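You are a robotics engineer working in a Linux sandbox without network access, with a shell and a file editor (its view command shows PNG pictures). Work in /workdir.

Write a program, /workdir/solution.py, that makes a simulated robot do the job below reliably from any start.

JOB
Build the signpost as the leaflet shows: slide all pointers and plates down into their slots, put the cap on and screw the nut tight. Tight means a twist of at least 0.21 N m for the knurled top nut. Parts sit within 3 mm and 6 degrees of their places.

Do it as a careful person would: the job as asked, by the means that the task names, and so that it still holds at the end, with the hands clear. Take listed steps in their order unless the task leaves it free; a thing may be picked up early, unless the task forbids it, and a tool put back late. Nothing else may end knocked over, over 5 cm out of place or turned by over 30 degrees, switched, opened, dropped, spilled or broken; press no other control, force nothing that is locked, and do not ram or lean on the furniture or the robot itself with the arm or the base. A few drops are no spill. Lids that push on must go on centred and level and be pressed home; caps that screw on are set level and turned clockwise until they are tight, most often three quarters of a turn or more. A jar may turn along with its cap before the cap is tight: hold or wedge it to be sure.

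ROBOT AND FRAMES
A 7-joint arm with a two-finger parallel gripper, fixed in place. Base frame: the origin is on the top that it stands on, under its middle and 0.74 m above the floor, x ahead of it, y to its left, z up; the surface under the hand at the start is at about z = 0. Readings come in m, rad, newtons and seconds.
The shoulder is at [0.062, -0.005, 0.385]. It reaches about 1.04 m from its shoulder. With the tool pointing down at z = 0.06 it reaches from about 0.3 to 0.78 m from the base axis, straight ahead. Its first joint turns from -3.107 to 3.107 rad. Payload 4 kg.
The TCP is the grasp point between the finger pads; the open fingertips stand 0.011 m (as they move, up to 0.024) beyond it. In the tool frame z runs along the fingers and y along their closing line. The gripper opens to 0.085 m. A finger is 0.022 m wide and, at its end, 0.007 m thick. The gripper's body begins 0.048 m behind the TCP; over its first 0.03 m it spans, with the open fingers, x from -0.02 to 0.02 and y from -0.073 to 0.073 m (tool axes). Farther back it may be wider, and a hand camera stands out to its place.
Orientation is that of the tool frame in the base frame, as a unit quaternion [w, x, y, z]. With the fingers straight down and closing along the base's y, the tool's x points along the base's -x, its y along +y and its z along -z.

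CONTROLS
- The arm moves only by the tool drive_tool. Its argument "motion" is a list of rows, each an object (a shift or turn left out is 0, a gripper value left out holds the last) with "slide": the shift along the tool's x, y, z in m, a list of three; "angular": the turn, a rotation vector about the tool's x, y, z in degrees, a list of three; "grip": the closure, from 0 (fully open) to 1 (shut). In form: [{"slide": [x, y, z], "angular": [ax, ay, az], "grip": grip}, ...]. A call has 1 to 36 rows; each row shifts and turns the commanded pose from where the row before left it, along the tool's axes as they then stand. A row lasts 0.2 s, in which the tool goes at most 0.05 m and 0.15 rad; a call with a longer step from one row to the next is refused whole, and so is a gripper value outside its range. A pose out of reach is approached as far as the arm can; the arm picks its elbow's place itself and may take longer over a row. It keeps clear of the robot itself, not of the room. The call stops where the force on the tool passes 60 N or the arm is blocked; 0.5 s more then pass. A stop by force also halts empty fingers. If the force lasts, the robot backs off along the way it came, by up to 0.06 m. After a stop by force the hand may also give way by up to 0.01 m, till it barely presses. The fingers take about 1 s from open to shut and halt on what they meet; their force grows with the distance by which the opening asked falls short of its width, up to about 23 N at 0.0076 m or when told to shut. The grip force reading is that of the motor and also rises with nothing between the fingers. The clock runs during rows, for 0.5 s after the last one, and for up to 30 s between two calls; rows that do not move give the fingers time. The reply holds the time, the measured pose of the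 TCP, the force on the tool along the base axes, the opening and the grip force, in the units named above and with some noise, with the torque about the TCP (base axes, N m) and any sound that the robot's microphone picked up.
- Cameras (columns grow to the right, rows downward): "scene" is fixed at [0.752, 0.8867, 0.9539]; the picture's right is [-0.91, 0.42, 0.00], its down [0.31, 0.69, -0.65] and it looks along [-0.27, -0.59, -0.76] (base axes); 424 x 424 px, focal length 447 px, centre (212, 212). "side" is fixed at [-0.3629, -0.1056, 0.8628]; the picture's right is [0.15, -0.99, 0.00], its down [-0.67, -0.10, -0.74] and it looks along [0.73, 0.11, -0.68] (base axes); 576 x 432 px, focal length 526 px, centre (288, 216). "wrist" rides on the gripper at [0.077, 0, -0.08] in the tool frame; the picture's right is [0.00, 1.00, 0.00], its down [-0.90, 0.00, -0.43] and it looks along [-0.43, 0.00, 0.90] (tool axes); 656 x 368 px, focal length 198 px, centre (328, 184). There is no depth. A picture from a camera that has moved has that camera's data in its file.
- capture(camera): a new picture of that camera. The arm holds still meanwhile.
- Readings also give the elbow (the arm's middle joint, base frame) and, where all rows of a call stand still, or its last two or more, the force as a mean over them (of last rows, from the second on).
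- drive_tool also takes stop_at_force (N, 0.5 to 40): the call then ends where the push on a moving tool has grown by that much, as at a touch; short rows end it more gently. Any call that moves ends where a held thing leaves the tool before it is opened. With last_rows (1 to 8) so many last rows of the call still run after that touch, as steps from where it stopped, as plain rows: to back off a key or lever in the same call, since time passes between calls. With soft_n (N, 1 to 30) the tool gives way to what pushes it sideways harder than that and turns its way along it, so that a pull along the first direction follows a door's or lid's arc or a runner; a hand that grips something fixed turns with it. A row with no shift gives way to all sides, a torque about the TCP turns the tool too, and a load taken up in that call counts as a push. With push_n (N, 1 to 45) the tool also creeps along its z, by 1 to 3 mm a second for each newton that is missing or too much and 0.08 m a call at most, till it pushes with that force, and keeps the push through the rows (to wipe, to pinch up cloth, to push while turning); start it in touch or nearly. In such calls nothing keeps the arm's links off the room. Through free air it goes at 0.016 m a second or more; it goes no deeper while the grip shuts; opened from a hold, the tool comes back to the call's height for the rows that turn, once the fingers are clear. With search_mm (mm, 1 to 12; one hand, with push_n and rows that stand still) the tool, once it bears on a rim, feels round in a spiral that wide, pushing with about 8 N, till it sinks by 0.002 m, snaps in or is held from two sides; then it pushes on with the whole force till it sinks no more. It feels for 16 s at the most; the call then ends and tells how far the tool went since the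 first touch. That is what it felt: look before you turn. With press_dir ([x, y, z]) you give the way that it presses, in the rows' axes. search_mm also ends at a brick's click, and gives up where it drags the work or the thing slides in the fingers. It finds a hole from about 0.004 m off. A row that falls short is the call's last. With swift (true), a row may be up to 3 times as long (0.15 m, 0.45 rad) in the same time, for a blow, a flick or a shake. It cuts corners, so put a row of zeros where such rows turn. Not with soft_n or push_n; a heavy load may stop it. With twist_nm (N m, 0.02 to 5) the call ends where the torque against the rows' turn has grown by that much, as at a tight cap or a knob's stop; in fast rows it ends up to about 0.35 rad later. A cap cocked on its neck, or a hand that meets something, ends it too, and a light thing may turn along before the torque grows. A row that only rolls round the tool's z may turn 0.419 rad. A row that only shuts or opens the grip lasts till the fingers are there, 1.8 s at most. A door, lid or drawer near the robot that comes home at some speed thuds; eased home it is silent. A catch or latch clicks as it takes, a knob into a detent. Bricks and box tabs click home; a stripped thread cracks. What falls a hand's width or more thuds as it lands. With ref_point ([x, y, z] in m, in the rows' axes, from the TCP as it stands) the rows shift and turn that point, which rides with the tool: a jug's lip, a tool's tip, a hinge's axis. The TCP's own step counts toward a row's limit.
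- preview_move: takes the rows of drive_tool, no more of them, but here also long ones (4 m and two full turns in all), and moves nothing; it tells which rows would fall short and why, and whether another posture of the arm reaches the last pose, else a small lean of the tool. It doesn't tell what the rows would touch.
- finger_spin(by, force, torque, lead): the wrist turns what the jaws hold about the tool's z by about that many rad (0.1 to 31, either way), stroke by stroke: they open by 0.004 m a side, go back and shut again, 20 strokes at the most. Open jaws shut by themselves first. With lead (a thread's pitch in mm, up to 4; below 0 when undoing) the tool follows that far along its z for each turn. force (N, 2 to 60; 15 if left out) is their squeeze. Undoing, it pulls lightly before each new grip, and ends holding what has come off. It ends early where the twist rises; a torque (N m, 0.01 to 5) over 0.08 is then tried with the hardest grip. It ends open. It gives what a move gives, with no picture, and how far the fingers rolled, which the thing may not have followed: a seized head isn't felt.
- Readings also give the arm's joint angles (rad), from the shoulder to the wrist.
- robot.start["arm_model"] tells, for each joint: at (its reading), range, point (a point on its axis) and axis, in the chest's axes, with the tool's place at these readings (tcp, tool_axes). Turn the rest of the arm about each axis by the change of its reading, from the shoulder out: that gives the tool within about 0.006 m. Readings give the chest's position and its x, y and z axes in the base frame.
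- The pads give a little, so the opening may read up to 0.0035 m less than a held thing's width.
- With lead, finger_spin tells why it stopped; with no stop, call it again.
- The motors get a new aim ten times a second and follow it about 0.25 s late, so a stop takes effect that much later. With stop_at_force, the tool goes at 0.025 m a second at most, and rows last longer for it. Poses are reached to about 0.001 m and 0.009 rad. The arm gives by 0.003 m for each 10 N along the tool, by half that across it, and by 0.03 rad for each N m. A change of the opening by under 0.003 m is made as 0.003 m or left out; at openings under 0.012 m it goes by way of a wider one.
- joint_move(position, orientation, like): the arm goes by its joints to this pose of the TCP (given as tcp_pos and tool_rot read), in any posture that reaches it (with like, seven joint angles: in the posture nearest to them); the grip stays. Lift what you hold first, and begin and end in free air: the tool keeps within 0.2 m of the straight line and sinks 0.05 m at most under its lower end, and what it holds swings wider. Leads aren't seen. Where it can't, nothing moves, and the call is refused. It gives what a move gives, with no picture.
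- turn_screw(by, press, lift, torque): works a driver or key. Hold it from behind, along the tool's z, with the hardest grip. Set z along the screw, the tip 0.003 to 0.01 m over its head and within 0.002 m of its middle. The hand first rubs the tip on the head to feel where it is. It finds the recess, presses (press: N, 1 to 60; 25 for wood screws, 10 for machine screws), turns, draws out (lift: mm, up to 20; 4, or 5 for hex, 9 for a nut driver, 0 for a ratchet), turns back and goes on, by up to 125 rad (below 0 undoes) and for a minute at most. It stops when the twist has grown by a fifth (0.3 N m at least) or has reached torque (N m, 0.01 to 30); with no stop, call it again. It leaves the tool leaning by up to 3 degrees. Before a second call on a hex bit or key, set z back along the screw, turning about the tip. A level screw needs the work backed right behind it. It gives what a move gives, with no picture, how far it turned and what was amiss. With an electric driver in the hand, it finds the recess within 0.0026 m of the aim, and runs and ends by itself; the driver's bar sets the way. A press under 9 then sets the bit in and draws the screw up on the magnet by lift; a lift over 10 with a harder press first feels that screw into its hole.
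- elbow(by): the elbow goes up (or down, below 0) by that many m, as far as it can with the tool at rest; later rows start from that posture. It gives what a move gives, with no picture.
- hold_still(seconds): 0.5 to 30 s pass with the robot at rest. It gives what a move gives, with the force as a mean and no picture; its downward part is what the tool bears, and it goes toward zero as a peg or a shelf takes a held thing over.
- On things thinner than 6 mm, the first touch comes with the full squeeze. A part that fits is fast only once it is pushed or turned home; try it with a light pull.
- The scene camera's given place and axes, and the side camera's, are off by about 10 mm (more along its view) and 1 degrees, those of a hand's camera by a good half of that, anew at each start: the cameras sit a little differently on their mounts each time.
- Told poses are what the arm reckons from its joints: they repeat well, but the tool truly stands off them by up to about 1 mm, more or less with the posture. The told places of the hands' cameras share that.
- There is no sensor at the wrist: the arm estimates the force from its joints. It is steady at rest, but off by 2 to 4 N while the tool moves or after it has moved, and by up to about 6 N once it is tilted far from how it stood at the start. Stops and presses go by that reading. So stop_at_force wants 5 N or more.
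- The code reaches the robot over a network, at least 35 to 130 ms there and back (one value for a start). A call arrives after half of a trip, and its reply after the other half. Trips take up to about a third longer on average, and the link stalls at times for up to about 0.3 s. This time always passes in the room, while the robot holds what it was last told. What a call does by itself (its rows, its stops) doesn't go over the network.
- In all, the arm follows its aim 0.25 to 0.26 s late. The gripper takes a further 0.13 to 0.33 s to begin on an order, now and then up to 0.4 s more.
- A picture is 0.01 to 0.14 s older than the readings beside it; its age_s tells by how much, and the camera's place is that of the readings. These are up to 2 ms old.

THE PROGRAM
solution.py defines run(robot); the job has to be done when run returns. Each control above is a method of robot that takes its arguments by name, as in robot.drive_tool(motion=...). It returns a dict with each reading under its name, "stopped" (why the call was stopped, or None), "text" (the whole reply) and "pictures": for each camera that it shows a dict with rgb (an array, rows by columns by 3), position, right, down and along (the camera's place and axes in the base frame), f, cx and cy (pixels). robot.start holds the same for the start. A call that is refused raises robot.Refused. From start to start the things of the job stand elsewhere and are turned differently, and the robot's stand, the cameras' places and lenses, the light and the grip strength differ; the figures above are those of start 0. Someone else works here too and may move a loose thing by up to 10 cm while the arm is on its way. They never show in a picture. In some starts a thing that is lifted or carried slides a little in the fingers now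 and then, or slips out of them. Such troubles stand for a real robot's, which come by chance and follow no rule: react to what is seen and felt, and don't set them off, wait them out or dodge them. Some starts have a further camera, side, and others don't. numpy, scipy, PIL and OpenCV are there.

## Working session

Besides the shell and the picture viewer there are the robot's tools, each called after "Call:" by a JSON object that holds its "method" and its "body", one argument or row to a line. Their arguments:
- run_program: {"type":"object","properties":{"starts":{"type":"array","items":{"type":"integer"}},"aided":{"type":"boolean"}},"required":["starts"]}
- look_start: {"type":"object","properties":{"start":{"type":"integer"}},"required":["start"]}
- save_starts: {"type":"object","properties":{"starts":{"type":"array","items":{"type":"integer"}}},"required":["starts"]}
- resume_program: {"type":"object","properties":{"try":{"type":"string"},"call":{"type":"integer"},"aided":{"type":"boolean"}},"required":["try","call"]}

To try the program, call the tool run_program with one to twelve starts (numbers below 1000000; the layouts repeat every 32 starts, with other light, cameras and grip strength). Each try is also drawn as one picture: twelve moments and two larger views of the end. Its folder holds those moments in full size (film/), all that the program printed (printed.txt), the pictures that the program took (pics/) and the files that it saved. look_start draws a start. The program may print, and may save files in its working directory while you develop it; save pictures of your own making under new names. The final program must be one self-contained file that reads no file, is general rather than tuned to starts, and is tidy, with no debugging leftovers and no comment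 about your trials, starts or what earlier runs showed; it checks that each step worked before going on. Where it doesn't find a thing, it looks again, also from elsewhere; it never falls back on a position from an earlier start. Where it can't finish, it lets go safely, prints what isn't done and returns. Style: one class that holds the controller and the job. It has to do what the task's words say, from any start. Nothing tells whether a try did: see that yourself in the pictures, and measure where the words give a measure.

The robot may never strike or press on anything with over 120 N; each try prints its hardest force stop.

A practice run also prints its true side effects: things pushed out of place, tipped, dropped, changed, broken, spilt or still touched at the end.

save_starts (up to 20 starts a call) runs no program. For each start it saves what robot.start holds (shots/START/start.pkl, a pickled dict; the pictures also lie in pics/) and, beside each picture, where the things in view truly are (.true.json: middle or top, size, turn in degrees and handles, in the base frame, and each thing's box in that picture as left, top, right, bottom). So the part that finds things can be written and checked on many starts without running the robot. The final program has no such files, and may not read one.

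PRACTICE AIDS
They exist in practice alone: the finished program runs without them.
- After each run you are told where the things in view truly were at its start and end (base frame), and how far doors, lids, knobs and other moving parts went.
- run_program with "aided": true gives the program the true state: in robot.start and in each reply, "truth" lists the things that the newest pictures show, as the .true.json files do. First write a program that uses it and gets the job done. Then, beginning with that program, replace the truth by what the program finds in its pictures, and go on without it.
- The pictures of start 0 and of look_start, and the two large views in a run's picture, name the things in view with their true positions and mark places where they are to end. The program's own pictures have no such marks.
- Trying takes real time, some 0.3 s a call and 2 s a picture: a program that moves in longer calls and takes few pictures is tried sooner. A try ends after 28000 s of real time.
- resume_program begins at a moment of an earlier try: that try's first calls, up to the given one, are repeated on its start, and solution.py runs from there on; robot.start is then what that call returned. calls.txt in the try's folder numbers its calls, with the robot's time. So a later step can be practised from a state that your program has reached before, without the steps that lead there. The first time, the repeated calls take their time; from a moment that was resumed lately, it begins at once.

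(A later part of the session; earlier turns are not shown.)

```bash
cd /workdir && cat src/f_look.py
```

```text
    # ------------------------------------------------------------ looking

    def look(self):
        """A picture of the hand's camera."""
        view = make_view(self.robot.capture(camera='wrist')['pictures']['wrist'])
        if self.mount is None:
            self.mount = inverse(self.tool) @ view.pose
        view.tool, view.pose = self.tool, self.tool @ self.mount
        links = arm_balls(forward(self.arm, self.angles)[1])[0, :10]
        paint(view.clear, view, [apply(view.tool, part) for part in finger_outlines(self.opening)]
              + [ball[:3] + ball[3] * grid_of(*[(0.8, 0.8)] * 3) for ball in links], 0)
        view.clear = cv2.erode(view.clear, np.ones((5, 5)) if self.post is not None else np.ones((25, 25)))
        return view

    def look_at(self, target, distance, dislike=None):
        """A picture of the target from about that distance. dislike gives a cost for each place of the camera."""
        eyes, costs = [], []
        for side, slant, stretch in product(range(0, 360, 20), (12, 25, 38, 50, 62), (1, 1.3, 1.7)):
            eyes.append(shift(*target) @ turn('z', side) @ turn('y', slant) @ shift(z=distance * stretch))
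            costs.append(slant / 40 + 3 * (stretch - 1))
        eyes = np.array(eyes)
        costs = costs + (dislike(eyes[:, :3, 3]) if dislike else np.zeros(len(eyes)))
        rolls = np.array([turn('x', 180) @ turn('z', roll) @ turn('x', -17) for roll in range(30, 360, 60)])
        poses = (eyes[:, None] @ rolls @ inverse(self.mount)).reshape(-1, 4, 4)
        self.go_to_free(poses, np.repeat(costs, len(rolls)) + np.arccos(-poses[:, 2, 2].clip(-1, 1)))
        return self.look()

    def look_closely(self, name, pose, earlier=(), from_the_side=False):
        """A picture that shows the thing's face unhidden, from another side than the earlier pictures."""
        shape, (length, _), _, _ = KINDS[kind_of(name)]
        middle, marks = middle_of(name, pose), apply(pose, shape.core[::3])
        face = {'pointer': pose[:3, 1], 'plate': pose[:3, 0], 'cap': pose[:3, 2], 'nut': UP}[kind_of(name)]
        one_sided = name == 'house name plate' and face[2] > -0.5 and not any(
            apply(inverse(pose), view.pose[:3, 3])[0] > 0.05 for view in earlier)
        screens = [(POST, self.post), (ROBOT, np.eye(4))]
        screens += [(shape_of(n), p) for n, p in self.things.items() if n != name and n in STEPS]

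        def dislike(eyes):
            ways = unit(eyes - middle)
            hidden = [np.any([blocked(s, p, eye, marks, 0.99) for s, p in screens], 0).mean() for eye in eyes]
            same = sum(np.maximum(0, 1 - np.linalg.norm(ways - unit(v.pose[:3, 3] - middle), axis=1) / 0.9)
                       for v in earlier)
            facing = ways @ face if one_sided else np.abs(ways @ face)
            return (6 * np.array(hidden) + 4 * np.maximum(0, 0.55 - facing) + 4 * same
                    + 6 * from_the_side * ways[:, 2])
        return self.look_at(middle, 0.17 + 0.35 * length, dislike)

    def find_post(self):
        """Find the post, tell its front by the slots, and learn on it how the hand's camera truly sits."""
        views = [make_view(self.robot.capture(camera='scene')['pictures']['scene']), self.look()]
        roll = -np.sign(self.angles[6] + 1e-3) * np.radians(100)
        for _ in range(3):
            for place, votes in post_sites(views):
                if votes > 0.4 or (len(views) == 4 and votes > 0.05):
                    try:
                        return self.inspect_post(place)
                    except Setback:
                        self.room = [TABLE]
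            angles = np.r_[self.angles[:6], np.clip(self.angles[6] + roll, -2.8, 2.8)]
            self.travel(forward(self.arm, angles)[0][0], [angles])
            views.append(self.look())
        raise Setback('the post was not found')

    def over_post(self, place, height, degrees):
        """Take the upright hand over a place, with its camera on the side of one of these bearings."""
        poses = np.array([shift(*place[:2], height) @ turn('z', d) @ shift(x) @ turn('x', 180)
                          for x in (-0.02, 0.01) for d in degrees])
        self.go_to_free(poses, np.repeat([0, 0.5], len(degrees)))
        return self.look()

    def inspect_post(self, place):
        self.room = [TABLE, box(shift(*place), (-70, -70, 0), (70, 70, 255))]
        views = [self.over_post(place, 0.34, range(0, 360, 20))]
        post, match = post_in(views[0], shift(*place), 0.045, range(0, 360, 5))
        if match < 0.3:
            raise Setback('no post here')
        bearing = heading(self.aim)
        for offset in sorted((90, 180, 270), reverse=bool(self.angles[6] > 0)):
            with suppress(Setback):
                views.append(self.over_post(post[:2, 3], 0.305, bearing + offset + np.array([0, 10, -10])))
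        views.append(self.over_post(post[:2, 3], 0.42, heading(self.aim) + np.array([0, 15, -15])))
        mount, post, match = calibrate(views, self.mount, post, rough=True)
        if match < 0.35:
            raise Setback('no post here')
        self.mount, self.post = mount, post
        wall = box(post, (-2000, 1000 * BENCH[1] - 10, 0), (2000, 1000, 2000))
        self.room = [TABLE, wall] + [box(post, *bounds) for bounds in BULK['post']]
        return views

    def refine_post(self, views):
        """Slanted views of the post's top settle what the upright ones leave open."""
        top, slanted = apply(self.post, [0, 0, POST_TOP]), []
        for side in (30, 150, 270):
            wanted = apply(self.post @ shift(z=POST_TOP) @ turn('z', side) @ turn('y', 55), 0.13 * UP)
            slanted.append(self.look_at(top, 0.13, lambda eyes: 40 * np.linalg.norm(eyes - wanted, axis=1)))
        self.mount, self.post, _ = calibrate(views + slanted, self.mount, self.post, rough=False)

    def table_only(self, views, but):
        """The views with all blanked out that is known not to be the thing asked for, or a base of it."""
        for shape, pose in ((ROBOT, np.eye(4)), (POST, self.post), (POST_FOOT, self.post)):
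            views = without(views, shape, pose)
        if but == 'leaflet':
            return views
        views = without(views, BENCH_TOP, self.post, outside=True)
        bases = {'plate': ['rack', 'stand'], 'rack': []}.get(kind_of(but), ['rack'])
        for name, pose in self.things.items():
            if name not in (but, self.held) and kind_of(name) not in bases:
                views = without(views, shape_of(name), pose)
        return views

    def expected(self, name):
        """Poses where the thing is likely to be: where it was, or for a plate beside the other one."""
        if name in self.things:
            return [self.things[name]]
        beside = self.things.get('snowflake plate')
        return [beside @ shift(y=y) for y in (0.09, -0.09)] if name == 'house name plate' and beside is not None else []

    def stand_under_plates(self):
        """The stand shows too little of itself while the plates are in it, but they tell where it is."""
        plates = [self.things.get(name) for name in STEPS if kind_of(name) == 'plate']
        if all(pose is not None and pose[2, 3] > 0.04 for pose in plates):
            a, b = (pose[:2, 3] + 0.0055 * pose[:2, 0] for pose in plates)
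            if np.linalg.norm(a - b) < 0.12:
                return shift(*(a + b) / 2) @ turn('z', np.degrees(np.arctan2(*(a - b)[::-1])))
        return None

    def search(self, name, views, close_by=True):
        """The thing's likeness in these views and its pose. The place where it is expected has the first say."""
        if name == 'plate stand' and self.stand_under_plates() is not None:
            return 1, self.stand_under_plates()
        views, finds = self.table_only(views, name), []

        def weighed(score, pose):
            if name == 'brown pointer' and pose is not None:    # the wooden stands look much like it, but for its words
                score = min(score, 0.7) * (0.3 + 0.85 * ramp(legibility(views, name, pose).max(), 0.3, 0.65))
            return score, pose

        for pose in self.expected(name):
            site = shift(*middle_of(name, pose)[:2]) @ turn('z', heading(pose) + 90 * (kind_of(name) == 'plate'))
            finds += [weighed(*polish(views, name, pose)), weighed(*place_at(views, name, site, self.chance))]
        score, pose = best_of(finds)
        bar = score + 0.3 * (score > DOUBTFUL)
        for site in sites(views, name, self.post, 6 if name == 'brown pointer' else 3) if bar < 0.7 else []:
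            found = weighed(*place_at(views, name, site, self.chance))
            if found[0] > bar:
                bar, (score, pose) = found[0], found
        if close_by and score > DOUBTFUL:
            found = weighed(*propped(views, name, pose, self.chance))
            if found[0] > max(score + 0.1, 0.5):
                score, pose = found
        two_ways = pose is not None and kind_of(name) in ('pointer', 'plate', 'cap')
        return score, turned_over(name, pose) if two_ways and self.right_way_up(name, views, pose) < 0 else pose

    def right_way_up(self, name, views, pose):
        """How strongly its looks, or else where it was before, say that a part's top is where this pose has it."""
        likely = pose[2, 2]
        for last in self.expected(name):        # a sign that topples falls with its top away from where it stood
            likely += pose[:3, 2] @ (last[:3, 2] + 10 * (middle_of(name, pose) - middle_of(name, last)) * [1, 1, 0])
        if kind_of(name) == 'pointer':
            up, down = legibility(views, name, pose).T
            return np.maximum(up, down) ** 2 @ (up - down) + 0.01 * likely
        if kind_of(name) == 'cap':
            return 3 * likely + sum(recess_lead(view, pose) for view in views)
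        return 0.005 * likely + (top_heaviness(views, pose) if name == 'house name plate' else 0)

    def survey(self, views, names):
        """Look over the table's four quarters and note where these things are. Gives those that are in doubt."""
        views, doubtful = list(views), []
        marks = apply(self.post @ shift(*self.chance.uniform(-0.04, 0.04, 2)), lattice((-300, 300), (-170, 130), [0]))
        for mark in sorted(marks, key=lambda m: np.arctan2(m[1], m[0]) * np.sign(-self.tool[1, 3])):
            with suppress(Setback):
                views.append(self.look_at(mark, 0.42))
        for name in names:
            self.things.pop(name, None)
            score, pose = self.search(name, views, close_by=False)
            if score > (0.05 if name in STEPS else DOUBTFUL):
                self.things[name] = pose
            if score < 0.5:
                doubtful.append(name)
        return doubtful

    def locate(self, name):
        """Measure a thing's pose from close by, and look for it if it is not where it was. Gives the pictures."""
        earlier = []
        for _ in range(6):
            if name not in self.things:
                self.survey(earlier, [name])
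                continue
            before = self.things[name]
            views = [self.look_closely(name, before, earlier[-1:])]
            views.append(self.look_closely(name, before, views))
            earlier += views
            score, pose = self.search(name, views)
            if score > 0.37 and np.linalg.norm(middle_of(name, pose) - middle_of(name, before)) < 0.05:
                self.things[name] = pose
                self.check_neighbours(name, views)
                return views
            if score <= 0.37:                   # it may have been moved between the two pictures
                score, pose = self.search(name, views[1:])
            if score > 0.37:
                self.things[name] = pose
            else:
                self.survey(earlier, [name])
        self.things.pop(name, None)
        raise Setback(f'the {name} was not found')

    def loose(self, but):
        """The other parts that are known to lie about."""
        return [name for name in STEPS if name not in (but, *self.done) and name in self.things]

    def apart(self, name, other):
        return np.linalg.norm(middle_of(name, self.things[name]) - middle_of(other, self.things[other]))

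    def check_neighbours(self, name, views):
        """Correct the places of the loose things round a part, where its pictures show them elsewhere."""
        for other in self.loose(name):
            if self.apart(name, other) < 0.16:
                there, _ = polish(self.table_only(views, other), other, self.things[other])
                score, pose = self.search(other, views) if there < 0.3 else (0, None)
                if score > 0.5:
                    self.things[other] = pose

    def gauge(self):
        """Measure how the held part sits between the fingers, against three different backgrounds.
        Tells whether it shows there, and still much as it was grasped."""
        start, views = self.aim, [self.look()]
        for side in (1, -1):
            aside = shift(z=0.008) @ start @ [shift(0.4 * y, y) for y in side * np.array([0.035, 0.02, 0.008, 0])]
            self.move(aside[np.minimum(self.room_at(aside), 0.008).argmax()])
            views.append(self.look())
        self.move(start)
        self.check_grip()
        match, pose = between_fingers(views, self.mount, self.held, self.grasped)
        if match > 0.3:
            self.in_hand = pose
        return match > 0.3 and abs(step_of(pose @ inverse(self.grasped))[4]) < np.radians(12)

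    def sight_post(self, view):
        """By how much this picture shows the post shifted: the arm's own small errors differ with its posture."""
        screens = [(shape_of(self.held), view.tool @ self.in_hand)]
        screens += [(shape_of(name), self.things[name]) for name in self.done]
        seen = fit(POST, self.post, [view], np.array([0.0006, 0.0006, 0, 0, 0, 0]), (2.5, 1.5, 1.2),
                   pair=lambda *given: sharp_edges(*given, screens))
        return seen[:3, 3] - self.post[:3, 3]

    def height_on_post(self, name):
        """How far above its seat the part shows, or None if it isn't on the post."""
        shape, seat = shape_of(name), self.post @ seat_of(name)
        heights = np.arange(-0.003, rise_of(name), 0.001)
        poses, views = np.array([shift(z=h) @ seat for h in heights]), []
        for _ in range(3):
            views.append(self.look_closely(name, seat, views, from_the_side=True))
            scores = (contrast(views[-1:], shape, colour_of(name), seat, poses)
                      + edge_match(views[-1], shape, seat, poses, [(POST, self.post)]))
            if scores.max() > 0.55:
                return heights[scores.argmax()]
        return None
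```

```bash
cd /workdir && sed -n 1,260p src/g_job.py
```

```text
    # ------------------------------------------------------------ planning

    def pick_costs(self, name, pose, boxes):
        """For each hold on the part at this pose: the tool's poses before, at and after the grasp, and a cost."""
        kind = kind_of(name)
        holds = HOLDS[kind]
        at = pose @ holds.tipped @ holds.grip
        tips = np.array([(x, y, 1) for x in (-0.011, 0.011) for y in (-0.5, 0.5)])
        tips = tips * np.c_[np.ones(len(at)), holds.width + 0.01, fingertip(holds.width)][:, None]
        lift = np.maximum(0, 0.0005 - at[:, 2, 3] - (tips @ at[:, 2, :3, None])[..., 0].min(1))
        at[:, 2, 3] += lift
        costs = np.where(lift <= holds.spare + 0.001, holds.cost + 80 * lift, np.inf)
        costs[holds.tipped[:, 2, 2] < 1] += np.inf if pose[2, 2] < 0.95 else 3 * (pose[2, 3] > 0.036)
        itself = [box(pose, *bounds) for bounds in BULK[kind]]
        others = [b for b in boxes if b is not TABLE]
        room = self.hand_gap([shift(z=up) for up in (0, 0.03, LIFT)] @ pose, others, BALLS[kind])
        costs += np.inf if room.min() < min(room[0], 0) - 0.002 else 0      # it lies under something
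        for gape in np.unique(holds.gape):
            rows = np.flatnonzero((holds.gape == gape) & np.isfinite(costs))
            if len(rows):
                balls, shut = hand_balls(gape), hand_balls(holds.width[rows[0]])
                gap = np.min([self.hand_gap(at[rows] @ shift(z=-back), others, balls) for back in (0, 0.025, BACK)]
                             + [self.hand_gap(shift(z=up) @ at[rows], others, shut) for up in (0, LIFT)]
                             + [gaps(carried(at[rows], balls[PAD_BALLS:]), [TABLE] + itself) + 0.001,
                                gaps(carried(at[rows], balls[:PAD_BALLS]), [TABLE] + itself) + 0.006], 0)
                costs[rows] += np.where(gap > 0.002, 3 * np.maximum(0, 1 - gap / 0.012) ** 2, np.inf)
        return np.stack([at @ shift(z=-BACK), at, shift(z=LIFT) @ at], 1), costs

    def sight_cost(self, kind, grip):
        """How badly the hand's camera sees, in this grip, the T that has to go into the slot."""
        if kind in ('cap', 'nut'):
            return 0
        camera = grip @ self.mount
        ends = apply(inverse(camera), [(0.004 + 0.005 * (kind == 'plate'), 0, UNDERSIDE[kind] * s) for s in (1, -1)])
        angles = np.degrees(np.arctan2(ends[:, 1], ends[:, 2]))
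        ahead = camera[0, 3]
        edge_on = (-0.013 if kind == 'pointer' else -0.006) < ahead < 0.022
        if edge_on or angles.min() < -38 or angles.max() > (6 if kind == 'pointer' else 28):
            return np.inf
        if kind == 'plate':
            return abs(ahead) / 0.1
        return abs(ahead + 0.03) / 0.04 + (ahead > 0) + (max(0, grip[0, 3] - 0.04) / 0.03) ** 1.5

    def ways_in(self, name, grips, gape):
        """Chains of tool poses that take the part down the post in these grips: the chains, their costs,
        the grip and the seat of each, and how far above that seat the hand lets go."""
        kind, rise = kind_of(name), rise_of(name)
        turns = {'cap': range(0, 360, 90), 'nut': range(0, 360, 30)}.get(kind, [0])
        shorts = [s for s in (0, 0.012, 0.025, 0.05, 0.075, 0.1, 0.125) if s == 0 or s < rise - ENGAGED]
        ways = list(product(range(len(grips)), [seat_of(name) @ turn('z', t) for t in turns], shorts))
        chains = np.array([[shift(z=h) @ self.post @ seat @ grips[k] for h in (rise + HOVER, rise, short, short)]
                           for k, seat, short in ways])
        chains[:, 3] = chains[:, 3] @ shift(z=-BACK)
        boxes, balls = self.obstacles([name]), hand_balls(gape)
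        gap = np.min([self.hand_gap(chains[:, k], boxes, balls[PAD_BALLS:]) for k in range(4)]
                     + [self.hand_gap(chains[:, 2], boxes, balls[:PAD_BALLS]) + 0.003], 0)
        costs = np.array([15 * short + 0.3 * (short > 0) + (short > rise - 0.055 > 0) for _, _, short in ways])
        return chains, np.where(gap > 0.004, costs + np.maximum(0, 1 - gap / 0.012), np.inf), ways

    def working_costs(self, name):
        """For each hold: how much more than in the best one it costs to fit the part to the post in it."""
        holds = HOLDS[kind_of(name)]
        rows = np.flatnonzero(holds.fits)
        chains, costs, ways = self.ways_in(name, holds.grip[rows], holds.gape[rows[0]])
        owners = np.array([way[0] for way in ways])
        sight = np.array([self.sight_cost(kind_of(name), grip) for grip in holds.grip[rows]])
        costs = self.reach_costs(chains, costs + sight[owners])
        boxes, balls = self.obstacles([name]), hand_balls(holds.gape[rows[0]])
        best = np.full(len(holds.fits), np.inf)
        for k, row in enumerate(rows):
            choice = self.choose(chains, np.where(owners == k, costs, np.inf), boxes, balls, 0)
            if choice:
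                best[row] = costs[choice[0]]
        return best - min(best.min(), 100)

    def with_sign(self, names):
        """The things as they will stand once these parts are on the post."""
        return {**self.things, **{name: self.post @ seat_of(name) for name in names}}

    def ease_of(self, name, things, more=()):
        """How well the part can be picked up among these things and more boxes: 2 well, 1 just, 0 not."""
        boxes = self.obstacles([name], things) + list(more)
        chains, costs = self.pick_costs(name, things[name], boxes)
        costs += SETTING_DOWN[kind_of(name)].min(0)
        for ease, limit in ((2, 5), (1, np.inf)):
            if self.choose(chains, np.where(costs < limit, costs, np.inf), boxes, hand_balls(0.05), 0):
                return ease
        return 0

    def in_the_way(self, name):
        """A loose part that bars the way to this one, or that this one would land on or shut in; else None."""
        after, bulk = self.with_sign([name]), np.array(BULK[kind_of(name)])
        fall = [box(shift(z=up) @ after[name], *bounds) for up in (0, 0.05) for bounds in bulk]
        berth = [box(after[name], low - 20, high + 20) for low, high in bulk]
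        for other in self.loose(name):
            under = gaps(carried(self.things[other][None], BALLS[kind_of(other)]), fall)[0] < 0.012
            if under or self.ease_of(other, after, berth) < self.ease_of(other, self.things):
                return self.barring(other) or other
        return self.barring(name)

    def barring(self, name):
        """A loose part that has to go before this one can be picked up, or else dragged; None if there is none."""
        if name not in self.things:
            return None
        loose = sorted(self.loose(name), key=lambda other: self.apart(name, other))
        for possible, gone in product((self.ease_of, self.drags), [[]] + [[other] for other in loose] + [loose]):
            if possible(name, {other: pose for other, pose in self.things.items() if other not in gone}):
                return next((other for other in gone if self.ease_of(other, self.things)), None)
        return None

    def drags(self, name, things):
        """Ways to move a part along the table, to where a hold can reach it. The shut fingers press on it and draw it,
        or they shove it from behind. Gives chains of tool poses, their costs and whether they press; or None."""
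        kind, pose, boxes = kind_of(name), things[name], self.obstacles([name], things)
        others, middle = [b for b in boxes if b is not TABLE], middle_of(name, pose)
        body = carried(pose[None], BALLS[kind])[0]
        if (body[:, 2] - body[:, 3]).min() > 0.006:
            return None
        spots = [middle + x * pose[:3, 0] for x in {'pointer': (0, -0.085, 0.06, 0.085), 'nut': ()}.get(kind, [0])]
        hands = np.array([shift(z=0.004 + 0.011 * np.sin(np.radians(lean))) @ turn('z', side) @ turn('y', 180 + lean)
                          @ turn('z', roll) @ shift(z=-fingertip(0))
                          for lean, side, roll in product((0, 25, 50, 70), range(0, 360, 30), range(0, 360, 90))])
        moves = []
        for side, length in product(range(0, 360, 30), (0.03, 0.06, 0.09)):
            way = turn('z', heading(pose) + side)[:3, 0]
            path = np.array([shift(*share * length * way) @ pose for share in (0, 0.3, 0.6, 1)])
            room = np.array([gaps(carried(path, BALLS[kind]), [b]) for b in others + ROBOT_STAND])
            if (room < np.minimum(room[:, :1], 0.005) - 0.002).any():      # it would run into something
                continue
            before, after = (max(0.15, abs(np.linalg.norm(spot) - 0.52)) for spot in (middle, middle + length * way))
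            ease = self.ease_of(name, {**things, name: path[-1]})
            if not ease and after > before + 0.002:     # further from the ring where the arm works best
                continue
            cost = 10 * length + 40 * after - 20 * room[:, -1].min() - 3 * ease
            trailed = [spot for spot in spots if (spot - middle) @ way >= 0.6 * np.linalg.norm(spot - middle)]
            moves += [(shift(*spot[:2], (body[:, 2] + body[:, 3]).max()) @ hand, length * way, cost, True)
                      for spot in trailed for hand in hands if hand[2, 2] < -0.8]
            behind = middle - way * (((middle - body[:, :3]) @ way + body[:, 3]).max() + 0.016)
            moves += [(shift(*behind[:2]) @ hand, (length + 0.01) * way, cost + hand[:3, 2] @ -way, False)
                      for hand in hands if kind != 'pointer']
        if not moves:
            return None
        chains = np.array([[start @ shift(z=-0.03), start, shift(*way / 2) @ start, shift(*way) @ start,
                            shift(*way) @ start @ shift(z=-0.03)] for start, way, *_ in moves])
        itself, balls = [box(pose, *bounds) for bounds in BULK[kind]], hand_balls(0)
        gap = np.min([self.hand_gap(chains[:, k], others, balls) for k in range(5)]
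                     + [gaps(carried(chains[:, 1], balls), [TABLE] + itself) + 0.003], 0)
        costs = np.array([move[2] for move in moves]) + 3 * chains[:, 0, 2, 2] + np.maximum(0, 1 - gap / 0.012)
        costs[gap <= 0.004] = np.inf
        return self.choose(chains, costs, boxes, balls) and (chains, costs, [move[3] for move in moves])

    def parking_costs(self, name, worth):
        """Ways to set the held part down where it can be taken up well, given the cost of each hold from then on:
        chains of tool poses, their costs, and the part's poses."""
        kind, grip = kind_of(name), inverse(self.in_hand)
        holds, stance = HOLDS[kind], STANCES[kind][SETTING_DOWN[kind][:, self.hold].argmin()][0]
        now = [b for b in self.obstacles() if b is not TABLE]
        others = now + self.obstacles(things=self.with_sign(list(STEPS)[:list(STEPS).index(name)]))[1:]
        spots = apply(self.post, np.insert(grid_of((BENCH[0] - 0.12, 0.05), (BENCH[1] - 0.12, 0.05)), 2, 0, axis=1))
        spots = spots[np.abs(np.linalg.norm(spots, axis=1) - 0.52) < 0.24]
        poses = np.array([shift(*spot) @ turn('z', t) @ stance for spot in spots for t in range(0, 360, 30)])
        room = self.hand_gap(poses, others, BALLS[kind])
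        poses, room = poses[room > 0.025], room[room > 0.025]
        at = poses @ grip
        chains = np.stack([shift(z=LIFT) @ at, at, at @ shift(z=-BACK)], 1)
        gap = np.min([self.hand_gap(chains[:, k], now, hand_balls(holds.gape[self.hold])) for k in range(3)], 0)
        way = np.linalg.norm(at[:, :3, 3] - self.tool[:3, 3], axis=1)
        costs = self.reach_costs(chains, np.where(gap > 0.012, 2 * (1 - room / FAR) + way, np.inf))
        worth = worth + self.pick_costs(name, shift(0.6) @ stance, [])[1]
        rows = np.argsort(worth)[:np.isfinite(worth).sum()]
        again = np.full(len(poses), 30.0)
        for row in [*rows[:10], *rows[10:66:7]]:
            at = poses @ holds.grip[row]
            clear = np.isfinite(costs) & (self.hand_gap(at, others, hand_balls(holds.gape[row])) > 0.015)
            again = np.minimum(again, self.reach_costs(np.stack([at @ shift(z=-BACK), at], 1),
                                                       np.where(clear, worth[row], np.inf)))
        return chains, costs + again, poses

    def hold_costs(self, name):
        """For each hold: what it costs from there to the post, with or without a new grasp on the way."""
        working = self.working_costs(name)
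        return np.minimum(working, REGRASP + SETTING_DOWN[kind_of(name)].min(0)), working

    # ------------------------------------------------------------ handling

    def check_grip(self):
        """Make sure that the part is still between the fingers."""
        name, width = self.held, HOLDS[kind_of(self.held)].width[self.hold]
        if not 0.5 * width < self.opening < width + 0.004 or self.opening < width - 0.006:
            if name != self.on_post:
                last = self.tool @ self.in_hand
                self.things[name] = shift(*middle_of(name, last)[:2]) @ turn('z', heading(last)) @ rest_of(name).pose
            self.held = None
            raise Setback(f'the {name} is not in the hand')

    def pick(self, name, views, extra):
        """Grasp and lift the part, in the best hold by its own cost and the extra one."""
        kind = kind_of(name)
        holds, shape = HOLDS[kind], KINDS[kind].shape
        chains, costs = self.pick_costs(name, self.things[name], self.obstacles([name]))
        choice = self.choose(chains, costs + extra, self.obstacles(), hand_balls(0.05))
        if choice is None:
            ways = self.barring(name) is None and self.drags(name, self.things)
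            if ways:
                self.drag(name, *ways)
            raise Setback(f'no hold on the {name} was in reach')
        self.set_fingers(holds.gape[choice[0]])
        hold = self.go_to_best(chains, np.where(holds.gape == holds.gape[choice[0]], costs + extra, np.inf))
        last = self.table_only([self.look()], name)
        pose = polish(self.table_only(views, name) + last, name, self.things[name])[1]
        if best_views(last, shape, pose, 1) and likeness(last, shape, colour_of(name), pose) < 0.15:
            raise Setback(f'the {name} has been moved')
        self.things[name] = pose
        before, at, lifted = self.pick_costs(name, pose, self.obstacles([name]))[0][hold]
        self.move(before)
        stopped = self.drive([at], step=0.005, stop_at_force=8)
        if stopped and np.linalg.norm(self.tool[:3, 3] - at[:3, 3]) > 0.003:
            self.drive([before])
            raise Setback(f'the hand met something on its way to the {name}')
        self.set_fingers(0)
        self.held, self.hold = name, hold
        self.grasped = self.squared(inverse(self.tool) @ pose @ holds.tipped[hold], inverse(holds.grip[hold]))
        self.in_hand = self.grasped
        try:
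            self.check_grip()
        except Setback:
            self.things[name] = pose
            self.set_fingers(holds.gape[hold])
            self.drive([before])
            raise
        self.move(lifted, step=0.008, stop_at_force=15)
        self.check_grip()

    @staticmethod
    def squared(in_hand, nominal):
        """The pose in the hand once the pads have centred the part and turned it parallel to themselves."""
        step = step_of(in_hand @ inverse(nominal))
        return nudge(step * [1, 0, 1, 0, 1, 0]) @ nominal

    def drag(self, name, chains, costs, pressing):
        """Move a part along the table, in the best of these ways."""
        self.set_fingers(0)
        index = self.go_to_best(chains, costs)
        start, way = chains[index, 1], chains[index, 3, :3, 3] - chains[index, 1, :3, 3]
        self.move(start, step=0.005, stop_at_force=8)
        if pressing[index]:
            self.drive([shift(z=-start[2, 3]) @ start], step=0.003, stop_at_force=6)
        self.drive([shift(*way) @ self.aim], step=0.005, **({'push_n': 7} if pressing[index] else {'stop_at_force': 8}))
        self.things[name], self.aim = shift(*way) @ self.things[name], self.tool
        self.move(self.aim @ shift(z=-0.03))

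    def let_go(self, pose):
        """Open the hand on a part that now rests at this pose, and draw back from it."""
        name = self.held
        self.set_fingers(HOLDS[kind_of(name)].gape[self.hold])
        self.things[name], self.held = pose, None
        self.move(self.aim @ shift(z=-BACK), step=0.01)

    def park(self):
```

```bash
cd /workdir && sed -n 260,480p src/g_job.py
```

```text
    def park(self):
        """Set the held part down on a free spot of the table."""
        chains, costs, poses = self.parking_costs(self.held, self.hold_costs(self.held)[0])
        pose = poses[self.go_to_best(chains, costs, 0.3)]
        self.gauge()
        at = pose @ inverse(self.in_hand)
        self.move(shift(z=0.03) @ at)
        if not self.drive([shift(z=0.005) @ at], step=0.004, stop_at_force=8):
            self.drive([shift(z=-0.0025) @ at], step=0.001, stop_at_force=5)
        self.check_grip()
        self.let_go(pose)

    def fetch(self, name):
        """Take the part in a hold that suits the post, setting it down to grasp it anew where that is needed."""
        for _ in range(5):
            costs, working = self.hold_costs(name)
            if self.held is None:
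                self.pick(name, self.locate(name), costs)
            if working[self.hold] < REGRASP + 1:
                return
            self.park()
        raise Setback(f'no good hold on the {name}')

    def make_way(self, name):
        """Move the parts that are in this one's way to free spots."""
        for _ in range(6):
            other = self.in_the_way(name)
            if other is None:
                return
            self.pick(other, self.locate(other), SETTING_DOWN[kind_of(other)].min(0))
            self.park()

    def feel_in(self, seat, depth):
        """Lower the held part by small steps, steered by eye and pressing only lightly, until it has gone in by
        that depth. Tells whether it has."""
        kind = kind_of(self.held)
        mouth, foot = shift(z=rise_of(self.held)) @ seat, shift(z=UNDERSIDE[kind])
        press = np.clip(0.085e-3 / max(abs(inverse(self.in_hand)[0, 3]), 0.01), 0.0012, 0.0017)
        sightings, lowest, stuck = [], np.inf, 0
        while stuck < 7:
            if len(sightings) < 3:
                sightings.append(self.sight_post(self.look()))
            goal = shift(*np.mean(sightings, 0)) @ self.post @ mouth @ foot
            error = step_of(inverse(goal) @ self.tool @ self.in_hand @ foot)
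            if error[2] < -depth:
                return True
            stuck = 0 if error[2] < lowest - 0.0004 else stuck + 1
            lowest = min(lowest, error[2])
            lead = (self.aim[:3, 3] - self.tool[:3, 3]) @ goal[:3, :3]
            change = -error * (1 if error[2] > 0.008 else 0.5)
            if error[2] < 0.002:
                change[:2] = np.clip(change[:2] + lead[:2], -0.001, 0.001) - lead[:2]
            change[2] = -lead[2] - max(press, 0.7 * (error[2] - 0.002))
            aim = goal @ nudge(change) @ inverse(goal) @ self.aim
            ring = [shift(*0.0003 * stuck * np.array([np.cos(a), np.sin(a)])) @ aim
                    for a in np.arange(8) * np.pi / 3] if stuck > 1 else []
            stopped = self.drive([*ring, aim], step=0.005, stop_at_force=15)
            self.check_grip()
            if stopped:
                break
        return False

    def over_seat(self, name, travel_cost):
        """Bring the held part over its place. Gives its seat, and how far above it the hand is to let go."""
        chains, costs, ways = self.ways_in(name, [inverse(self.in_hand)], HOLDS[kind_of(name)].gape[self.hold])
        _, seat, short = ways[self.go_to_best(chains, costs, travel_cost)]
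        return seat, NUT_START - NUT_SEAT if kind_of(name) == 'nut' else short

    def fit_in(self, name):
        """Take the held part to the post and slide it down as far as the hand can follow."""
        rise = rise_of(name)
        self.over_seat(name, 0.1)
        for _ in range(2):
            if not self.gauge():
                break
            seat, short = self.over_seat(name, 1)

            def height():
                return (self.tool @ self.in_hand)[2, 3] - seat[2, 3]
            self.on_post, self.things[name] = name, shift(z=rise) @ self.post @ seat
            if self.feel_in(seat, rise - 0.002 if kind_of(name) == 'cap' else 0.005):
                self.drive([shift(z=short - height() - 0.001) @ self.aim], step=0.005, stop_at_force=7)
                self.check_grip()
                if height() < max(short + 0.004, rise - 0.055):
                    return self.let_go(shift(z=max(height(), 0)) @ self.post @ seat)
            self.move(shift(z=rise + HOVER - height()) @ self.aim, step=0.005)
            self.on_post = None
        self.park()
        raise Setback(f'the {name} would not go in')

    def press_down(self, name, height):
        """Push a part that hangs in its slot down with the shut fingers, close to the post."""
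        kind, seat, balls = kind_of(name), self.post @ seat_of(name), hand_balls(0)
        ways = list(product(PRESS_AT[kind], range(0, 360, 30), range(0, 91, 15), range(0, 360, 90)))
        at = np.array([seat @ shift(*spot) @ turn('z', side) @ turn('y', 180 + lean) @ turn('z', roll)
                       for spot, side, lean, roll in ways]) @ shift(z=0.007 - fingertip(0))
        chains = np.stack([shift(z=up) @ at for up in (height + 0.03, height / 2 + 0.008, 0.008)], 1)
        gap = np.min([self.hand_gap(chains[:, k], self.obstacles([name]), balls) for k in range(3)]
                     + [gaps(carried(chains[:, 2], balls[PAD_BALLS:]), [box(seat, *b) for b in BULK[kind]])], 0)
        costs = [30 * spot[0] + lean / 40 + abs(np.sin(np.radians(side)) * np.sin(np.radians(2 * lean)))
                 + 0.5 * (side > 0) for spot, side, lean, _ in ways]
        self.set_fingers(0)
        index = self.go_to_best(chains, np.where(gap > 0.003, costs + np.maximum(0, 1 - gap / 0.012), np.inf))
        self.drive([shift(z=0.004) @ at[index]], step=0.005, stop_at_force=12)
        self.move(chains[index, 0])

    def screw(self, height):
        """Turn the nut, which sits this far above the cap, on by some turns. Tells whether it has come tight."""
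        level = NUT_SEAT + np.clip(height, 0, NUT_START - NUT_SEAT) + fingertip(0.03) + 0.005
        at = np.array([self.post @ shift(z=level) @ turn('z', t) @ turn('x', 180) for t in range(0, 360, 15)])
        chains = np.stack([shift(z=BACK) @ at, at], 1)
        angles, costs = self.posture_costs(chains)
        self.set_fingers(HOLDS['nut'].gape[0])
        roll = np.abs(angles[np.arange(len(at)), costs.argmin(1), 0, 6])
        self.move(at[self.go_to_best(chains, roll)], step=0.008, stop_at_force=8)
        stopped = self.read(self.robot.finger_spin(by=15, torque=0.7 * TWIST, lead=1000 * PITCH))['stopped']
        self.aim = self.tool
        tight = 'torque asked' in (stopped or '') and self.tighten()
        self.set_fingers(HOLDS['nut'].gape[0])
        self.move(shift(z=BACK) @ self.aim)
        return tight

    def tighten(self):
        """Turn the seated nut slowly in the hardest grip until its twist is felt, and on until it is finger tight and
        the pads slip. Tells whether the twist was felt."""
        self.move(self.aim @ turn('z', np.degrees(min(self.angles[6], 0))))     # room for the wrist to roll
        self.set_fingers(0)
        roll = [{'angular': [0, 0, 1.5]}] * 36
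        felt = self.read(self.robot.drive_tool(motion=roll, twist_nm=TWIST))['stopped']
        self.read(self.robot.drive_tool(motion=roll))
        self.aim = self.tool
        return bool(felt)

    def send_home(self, name):
        """Look how the part sits on the post, and press or screw it down until it is home."""
        loose = kind_of(name) == 'nut'
        for go in range(8 if loose else 3):
            height = self.height_on_post(name)
            if height is None:
                self.on_post = None
                del self.things[name]
                raise Setback(f'the {name} is not on the post')
            home = height < 0.0025 + 0.001 * min(go, 2) and not loose       # what won't yield is the picture's error
            self.things[name][2, 3] = seat_of(name)[2, 3] + (0 if home else height)
            if home:
                self.on_post = None
                return
            if kind_of(name) == 'nut':
                loose = not self.screw(height)
            else:
                self.press_down(name, height)
        raise Setback(f'the {name} did not go home')

    # ------------------------------------------------------------ the job

    def get_bearings(self):
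        """Find the post and everything round it."""
        views = self.find_post()
        doubtful = self.survey(views, SURVEY_ORDER)
        self.refine_post(views)
        for name in doubtful:
            if name in STEPS:
                with suppress(Setback):         # it may show once the parts round it are gone
                    self.locate(name)

    def build(self, name):
        """One part of the leaflet's steps."""
        if self.held not in (None, name):
            self.park()
        if self.on_post != name:
            if self.held is None:
                self.make_way(name)
            self.fetch(name)
            self.fit_in(name)
        self.send_home(name)
        self.done.append(name)

    def recover(self):
        """After a setback: get the hand into free air, and see whether it still holds its part."""
        if self.held:
            with suppress(Setback):
                self.check_grip()
        if self.held and self.on_post:
            level = seat_of(self.held)[2, 3] + rise_of(self.held) + HOVER
            self.drive([shift(z=level - (self.tool @ self.in_hand)[2, 3]) @ self.aim], step=0.005, stop_at_force=20)
            self.on_post = None
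        else:
            ways = np.array([shift(z=0.03) @ self.aim, self.aim @ shift(z=-0.03)])
            gap = self.hand_gap(ways, self.obstacles(), self.own_balls())
            self.drive([ways[gap.argmax()]], step=0.01, stop_at_force=10)

    def attempt(self, step, *given):
        """Take up to twenty goes at a step. Tells whether one worked."""
        for _ in range(20):
            try:
                step(*given)
                return True
            except (Setback, self.robot.Refused) as setback:
                print(f'Setback: {setback}.')
                self.recover()
        return False

    def work(self):
        """The whole job. If a step fails for good, set down what is in the hand and tell what is left."""
        if not (self.attempt(self.get_bearings) and all(self.attempt(self.build, name) for name in STEPS)):
            self.attempt(lambda: self.held and self.park())
            print('Not done:', ', '.join(name for name in STEPS if name not in self.done))


def run(robot):
    SignpostBuilder(robot).work()
```

```bash
cd /workdir && sed -n 1,270p src/c_vision.py
```

```text
# ---------------------------------------------------------------- pictures

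def make_view(picture):
    """A picture with its camera, and a mask of the pixels that count."""
    rgb = picture['rgb'].astype(np.float32)
    pose = frame([picture['right'], picture['down'], picture['along']], picture['position'])
    return SimpleNamespace(rgb=rgb, pose=pose, focal=picture['f'], tool=None,
                           centre=np.array([picture['cx'] - 0.5, picture['cy'] - 0.5]),
                           clear=np.ones(rgb.shape[:2], np.float32), maps={})


def project(view, points):
    local = apply(inverse(view.pose), points)
    depth = local[..., 2:]
    return np.where(depth > 0.005, local[..., :2] / np.maximum(depth, 0.005) * view.focal + view.centre, -1e4)


def lookup(image, pixels):
    """The image's values at these pixels, zero outside it."""
    flat = pixels.reshape(-1, 2).astype(np.float32)
    padded = np.resize(flat, (len(flat) // 1024 + 1, 1024, 2))
    values = cv2.remap(image, padded, None, cv2.INTER_LINEAR)
    return values.reshape(-1, *image.shape[2:])[:len(flat)].reshape(*pixels.shape[:-1], *image.shape[2:])


def paint(mask, view, point_sets, value):
    """Fill the outlines of convex point sets into a mask."""
    for points in point_sets:
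        depth = apply(inverse(view.pose), points)[:, 2] - 0.01
        ahead, behind = points[depth > 0], points[depth <= 0]
        share = depth[depth > 0, None] / (depth[depth > 0, None] - depth[depth <= 0])
        cuts = ahead[:, None] + share[..., None] * (behind - ahead[:, None])
        if len(ahead):
            pixels = project(view, np.vstack([ahead, cuts.reshape(-1, 3)]))
            cv2.fillConvexPoly(mask, cv2.convexHull(np.round(pixels * 16).astype(np.int32)), value, shift=4)
    return mask


def tints(view):
    """Per pixel: redness, blueness and brightness (log ratios), measured against the wood in the picture."""
    if 'tints' not in view.maps:
        level = np.log(view.rgb + 8)
        red, green, blue = level.transpose(2, 0, 1)
        wood = level[(red > green + 0.1) & (green > blue + 0.15) & (view.clear > 0)]
        wood = wood if len(wood) > 500 else level.reshape(-1, 3)
        red, green, blue = (level - np.median(wood[wood[:, 1] >= np.median(wood[:, 1])], axis=0)).transpose(2, 0, 1)
        view.maps['tints'] = np.dstack([red - green, blue - green, green])
    return view.maps['tints']


def ramp(value, low, high):
    return np.clip((value - low) / (high - low), 0, 1)


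# Colours, as tests on a pixel's redness r, blueness b and brightness v.
COLOURS = {
    'green': lambda r, b, v: ramp(r + 0.4 * b, -0.15, -0.3) * ramp(b, 0.3, 0.15) * ramp(r, -0.1, -0.22),
    'blue': lambda r, b, v: ramp(b - r, 0.55, 0.85) * ramp(b, 0.35, 0.5) * ramp(r, 0.05, -0.1),
    'pink': lambda r, b, v: ramp(r, 0.08, 0.25) * ramp(b - 0.25 * r, 0.15, 0.3),
    'red': lambda r, b, v: ramp(r + 0.5 * b, 0.2, 0.38) * ramp(b - 0.25 * r, 0.22, 0.1) * ramp(b, -0.5, -0.35),
    'yellow': lambda r, b, v: ramp(b, -0.25, -0.5) * ramp(r + 0.3 * b, 0.08, -0.02) * ramp(r, -0.25, -0.15),
    'orange': lambda r, b, v: (ramp(b - 0.35 * ramp(v, -0.7, 0), -0.22, -0.45) * ramp(r + 0.25 * b, 0.1, 0.2)
                               * ramp(r + 0.5 * b, 0.5, 0.35)),
    'brown': lambda r, b, v: (ramp(r, -0.05, 0.03) * ramp(b, -0.5, -0.35) * ramp(r + 0.5 * b, 0.32, 0.22)
                              * ramp(v - r, -0.4, -1.1)),
    'black': lambda r, b, v: ramp(v, -0.3, -0.55) * ramp(b - r, 0.15, 0.35) * ramp(b, 0.52, 0.42) * ramp(b, 0.05, 0.15),
    'white': lambda r, b, v: ramp(v, -0.75, -0.45) * ramp(b - r, 0.1, 0.25) * ramp(b - r, 0.8, 0.65) * ramp(r, 0.1, 0),
    'walnut': lambda r, b, v: ramp(r + 0.6 * b - 0.15 * v, 0.04, 0.17) * ramp(np.hypot(r - 0.1, b), 0.3, 0.2),
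    'dark': lambda r, b, v: ramp(v, -0.2, -0.5) * ramp(b - r, 0.4, 0.6) * ramp(b - r, 1.25, 1.05),
    'grey': lambda r, b, v: ramp(v, -0.7, -0.4) * ramp(b - r, 0.2, 0.4)}


def shade(view, name):
    """How much each pixel looks like this colour, 0 to 1."""
    if name not in view.maps:
        like = COLOURS[name](*tints(view).transpose(2, 0, 1))
        if name == 'brown':                     # brown wood is all around, but only the pointer bears letters
            like = 0.5 * like + 2 * brown_lettering(view)
        view.maps[name] = (like * view.clear).astype(np.float32)
    return view.maps[name]


def brown_lettering(view):
    """How much each pixel looks like white print on a dark, warm ground."""
    red, blue, bright = cv2.GaussianBlur(tints(view), (0, 0), 0.7).transpose(2, 0, 1)
    disc = cv2.getStructuringElement(cv2.MORPH_ELLIPSE, (13, 13))
    paler, brighter = (cv2.morphologyEx(level, cv2.MORPH_TOPHAT, disc) for level in (blue - red, bright))
    ground = cv2.morphologyEx(red, cv2.MORPH_CLOSE, disc)
    return (ramp(paler, 0.1, 0.3) * ramp(brighter, 0.15, 0.4) * ramp(bright - brighter, -0.35, -0.55)
            * ramp(ground, 0, 0.06) * ramp(ground, 0.45, 0.35) * ramp(blue - red, -0.15, 0.05))


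def slopes(view):
    """The colour gradient's structure tensor (xx, xy, yy), squashed so that every clear edge counts alike."""
    if 'slopes' not in view.maps:
        smooth = cv2.GaussianBlur(np.sqrt(view.rgb), (0, 0), 1.0)
        dx, dy = (cv2.Sobel(smooth, -1, *order, scale=1 / 8) for order in ((1, 0), (0, 1)))
        tensor = np.dstack([(dx * dx).sum(2), (dx * dy).sum(2), (dy * dy).sum(2)])
        view.maps['slopes'] = tensor / (tensor[..., :1] + tensor[..., 2:] + 0.3) * view.clear[..., None]
    return view.maps['slopes']


def seen_edges(view, shape, pose, screens=()):
    """The shape's edge points that this view shows: in its own frame, as pixels, and the edges' normals."""
    eye = view.pose[:3, 3]
    if not len(shape.points):                   # a round shape has no edges but its outline
        pixels = project(view, apply(pose, shape.corners[0]))
        ring = cv2.convexHull(pixels.astype(np.float32), returnPoints=False).ravel()
        ring = np.r_[ring, ring[0]]
        run = np.r_[0, np.linalg.norm(np.diff(pixels[ring], axis=0), axis=1).cumsum()]
        own = np.array([np.interp(np.arange(48) / 48 * run[-1], run, values) for values in shape.corners[0][ring].T]).T
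        pixels = project(view, apply(pose, own))
        normals = unit(np.roll(pixels, 1, axis=0) - np.roll(pixels, -1, axis=0))[:, ::-1] * [1, -1]
        shown = lookup(view.clear, pixels) > 0.99
        return own[shown], pixels[shown], normals[shown]
    points = apply(pose, shape.points)
    pixels = project(view, points)
    along = project(view, points + shape.along @ pose[:3, :3].T * 1e-3) - pixels
    scale = view.focal * 1e-3 / np.linalg.norm(points - eye, axis=1)
    shown = (lookup(view.clear, pixels) > 0.99) & (np.linalg.norm(along, axis=1) > 0.1 * scale)
    for other, place in [(shape, pose), *screens]:
        shown &= ~blocked(other, place, eye, points, 0.997)
    return shape.points[shown], pixels[shown], unit(along[shown])[:, ::-1] * [1, -1]


def on_edge(view, pixels, normals):
    """How clearly the picture has an edge with these normals at these pixels (1 at best)."""
    tensor, (nx, ny) = lookup(slopes(view), pixels), normals.T
    across = tensor[..., 0] * nx * nx + 2 * tensor[..., 1] * nx * ny + tensor[..., 2] * ny * ny
    return 1.5 * across - 0.5 * (tensor[..., 0] + tensor[..., 2])


def edge_match(view, shape, pose, poses, screens=()):
    """For poses near the given one: the share of the shape's edges that lie on edges of the picture."""
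    own, _, normals = seen_edges(view, shape, pose, screens)
    if len(own) < 8:
        return np.zeros(len(poses))
    return on_edge(view, project(view, apply_each(poses, own)), normals).mean(1)


def explained(view, shape, pose):
    """How much of the picture's edges the shape accounts for at this pose, and in how many places it should."""
    _, pixels, normals = seen_edges(view, shape, pose)
    if not len(pixels):
        return 0, 1
    single = np.unique((pixels / 2).round(), axis=0, return_index=True)[1]
    return (on_edge(view, pixels[single], normals[single]) - 0.25).sum(), len(single)


def profiles(image, pixels, normals, offsets):
    """The image along each normal, smoothed a little along the edge."""
    sideways = normals[:, None, None, ::-1] * [1, -1] * np.array([-0.8, 0, 0.8])[:, None]
    return lookup(image, pixels[:, None, None] + normals[:, None, None] * offsets[:, None, None] + sideways).mean(2)


def peak(strength, offsets, span):
    """Per row, the offset and the height of the strongest peak, with near ones preferred."""
    inner = strength[:, 1:-1]
    crest = (inner >= strength[:, :-2]) & (inner >= strength[:, 2:])
    best = (inner * crest * np.exp(-0.5 * (offsets[1:-1] / span) ** 2)).argmax(1) + 1
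    before, at, after = (strength[np.arange(len(best)), best + k] for k in (-1, 0, 1))
    part = np.clip(0.5 * (before - after) / np.minimum(before - 2 * at + after, -1e-6), -1, 1)
    return offsets[best] + part * (offsets[1] - offsets[0]), at * crest.any(1)


def sharp_edges(view, shape, pose, span, screens=()):
    """Pair the shape's edge points with the picture's edges within span pixels: points, pixels, normals, weights."""
    own, pixels, normals = seen_edges(view, shape, pose, screens)
    offsets = np.arange(-span - 1, span + 1.01, 0.25)
    colours = profiles(view.rgb, pixels, normals, offsets)
    found, height = peak(np.linalg.norm(colours[:, 6:] - colours[:, :-6], axis=2), offsets[3:-3], span)
    return own, pixels + normals * found[:, None], normals, ramp(height, 5, 30)


def misfit(view, pose, pairs):
    """The distances in pixels between the shape's edges at this pose and the edges they were paired with."""
    own, pixels, normals, _ = pairs
    return ((project(view, apply(pose, own)) - pixels) * normals).sum(1)


def adjust(errors, start, sigma, scale):
    """A few robust Gauss-Newton steps. errors(x) gives distances and their weights; x is held near 0 by sigma."""
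    x = np.array(start, float)
    for _ in range(3):
        error, weight = errors(x)
        rates = np.array([(errors(x + 1e-6 * e)[0] - error) / 1e-6 for e in np.eye(len(x))])
        weight = weight / (1 + (error / scale) ** 2) ** 2 / (3 * scale) ** 2
        x -= np.linalg.solve((rates * weight) @ rates.T + np.diag(sigma ** -2.0),
                             rates @ (weight * error) + x / sigma ** 2)
    return x


def fit(shape, pose, views, sigma, spans, pair=sharp_edges, about=None, start=np.zeros(6)):
    """Move the shape onto its edges in the views. sigma says how far it may shift and turn in the frame 'about'."""
    about = pose if about is None else about
    rest = inverse(about) @ pose
    sigma, step = np.maximum(sigma, 1e-6), start
    for span in spans:
        pairs = [pair(view, shape, about @ nudge(step) @ rest, span) for view in views]
        weights = np.concatenate([p[3] for p in pairs])

        def errors(x):
            moved = about @ nudge(x) @ rest
            return np.concatenate([misfit(v, moved, p) for v, p in zip(views, pairs)]), weights
        step = adjust(errors, step, sigma, 0.4 * span)
    return about @ nudge(step) @ rest


def grid_of(*ranges):
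    """All combinations of values, from (half width, step) pairs."""
    axes = [np.arange(-round(half / step), round(half / step) + 1) * step for half, step in ranges]
    return np.stack(np.meshgrid(*axes, indexing='ij'), -1).reshape(-1, len(axes))


def post_in(view, guess, reach, headings):
    """The post's pose as this one view has it, and how well it matches."""
    best = (-1, guess)
    pixel = (view.pose[2, 3] - POST_TOP) / view.focal
    offsets = grid_of((reach, pixel), (reach, pixel))
    for degrees in headings:
        pose = guess @ turn('z', degrees)
        poses = np.tile(pose, (len(offsets), 1, 1))
        poses[:, :2, 3] += offsets
        match = edge_match(view, POST, pose, poses)
        best = max(best, (match.max(), poses[match.argmax()]), key=lambda b: b[0])
    return best[1], best[0]


def post_sites(views):
    """Places on the table that look like the post's dark foot under its bright top, best first."""
    cell = 0.005
    ground = np.dstack(np.meshgrid(np.arange(-0.2, 0.85, cell), np.arange(-0.85, 0.85, cell)))
    radius = np.hypot(*np.meshgrid(*[np.arange(-20, 21) * cell] * 2))

    def ring(view, name, level, low, high):
        kernel = ((radius >= low) & (radius < high)).astype(np.float32)
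        plan = lookup(shade(view, name), project(view, np.insert(ground, 2, level, axis=2)))
        return cv2.filter2D(plan, -1, kernel / kernel.sum())

    total = 0
    for view in views:
        foot = ring(view, 'dark', 0.008, 0.02, 0.05) - 1.5 * ring(view, 'dark', 0.008, 0.07, 0.09)
        top = ring(view, 'grey', POST_TOP, 0, 0.018) - ring(view, 'grey', POST_TOP, 0.03, 0.05)
        votes = np.clip(foot, 0, 1) * (0.3 + np.clip(cv2.dilate(top, np.ones((3, 3))), 0, 1))
        total = total + votes * 0.3 + cv2.dilate(votes, np.ones((9, 9))) ** 2
    total[np.linalg.norm(ground, axis=2) < 0.18] = 0
    sites = []
    for _ in range(4):
        cell_at = np.unravel_index(total.argmax(), total.shape)
        sites.append((ground[cell_at], total[cell_at]))
        total[np.linalg.norm(ground - ground[cell_at], axis=2) < 0.1] = 0
    return sites


def calibrate(views, mount, post, rough):
    """From views all round the post: the camera's true pose on the hand, the post's, and how well they match.
    rough says that neither is known well enough yet to pair the post's edges with those of the pictures."""
    x, sigma = np.zeros(9), np.array([0.008, 0.008, 0.012, 0.01, 0.01, 0.01, 0.02, 0.02, 0.1])

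    def post_at(x):
        for view in views:
            view.pose = view.tool @ mount @ nudge(x[:6])
        return post @ nudge([x[6], x[7], 0, 0, 0, x[8]])

    if rough:
        ways = [[post_in(view, post @ turn('z', side), 0.014, (-4, -2, 0, 2, 4)) for view in views]
                for side in (0, 90, 180, 270)]
        alone = [pose for pose, _ in max(ways, key=lambda way: sum(match for _, match in way))]
```

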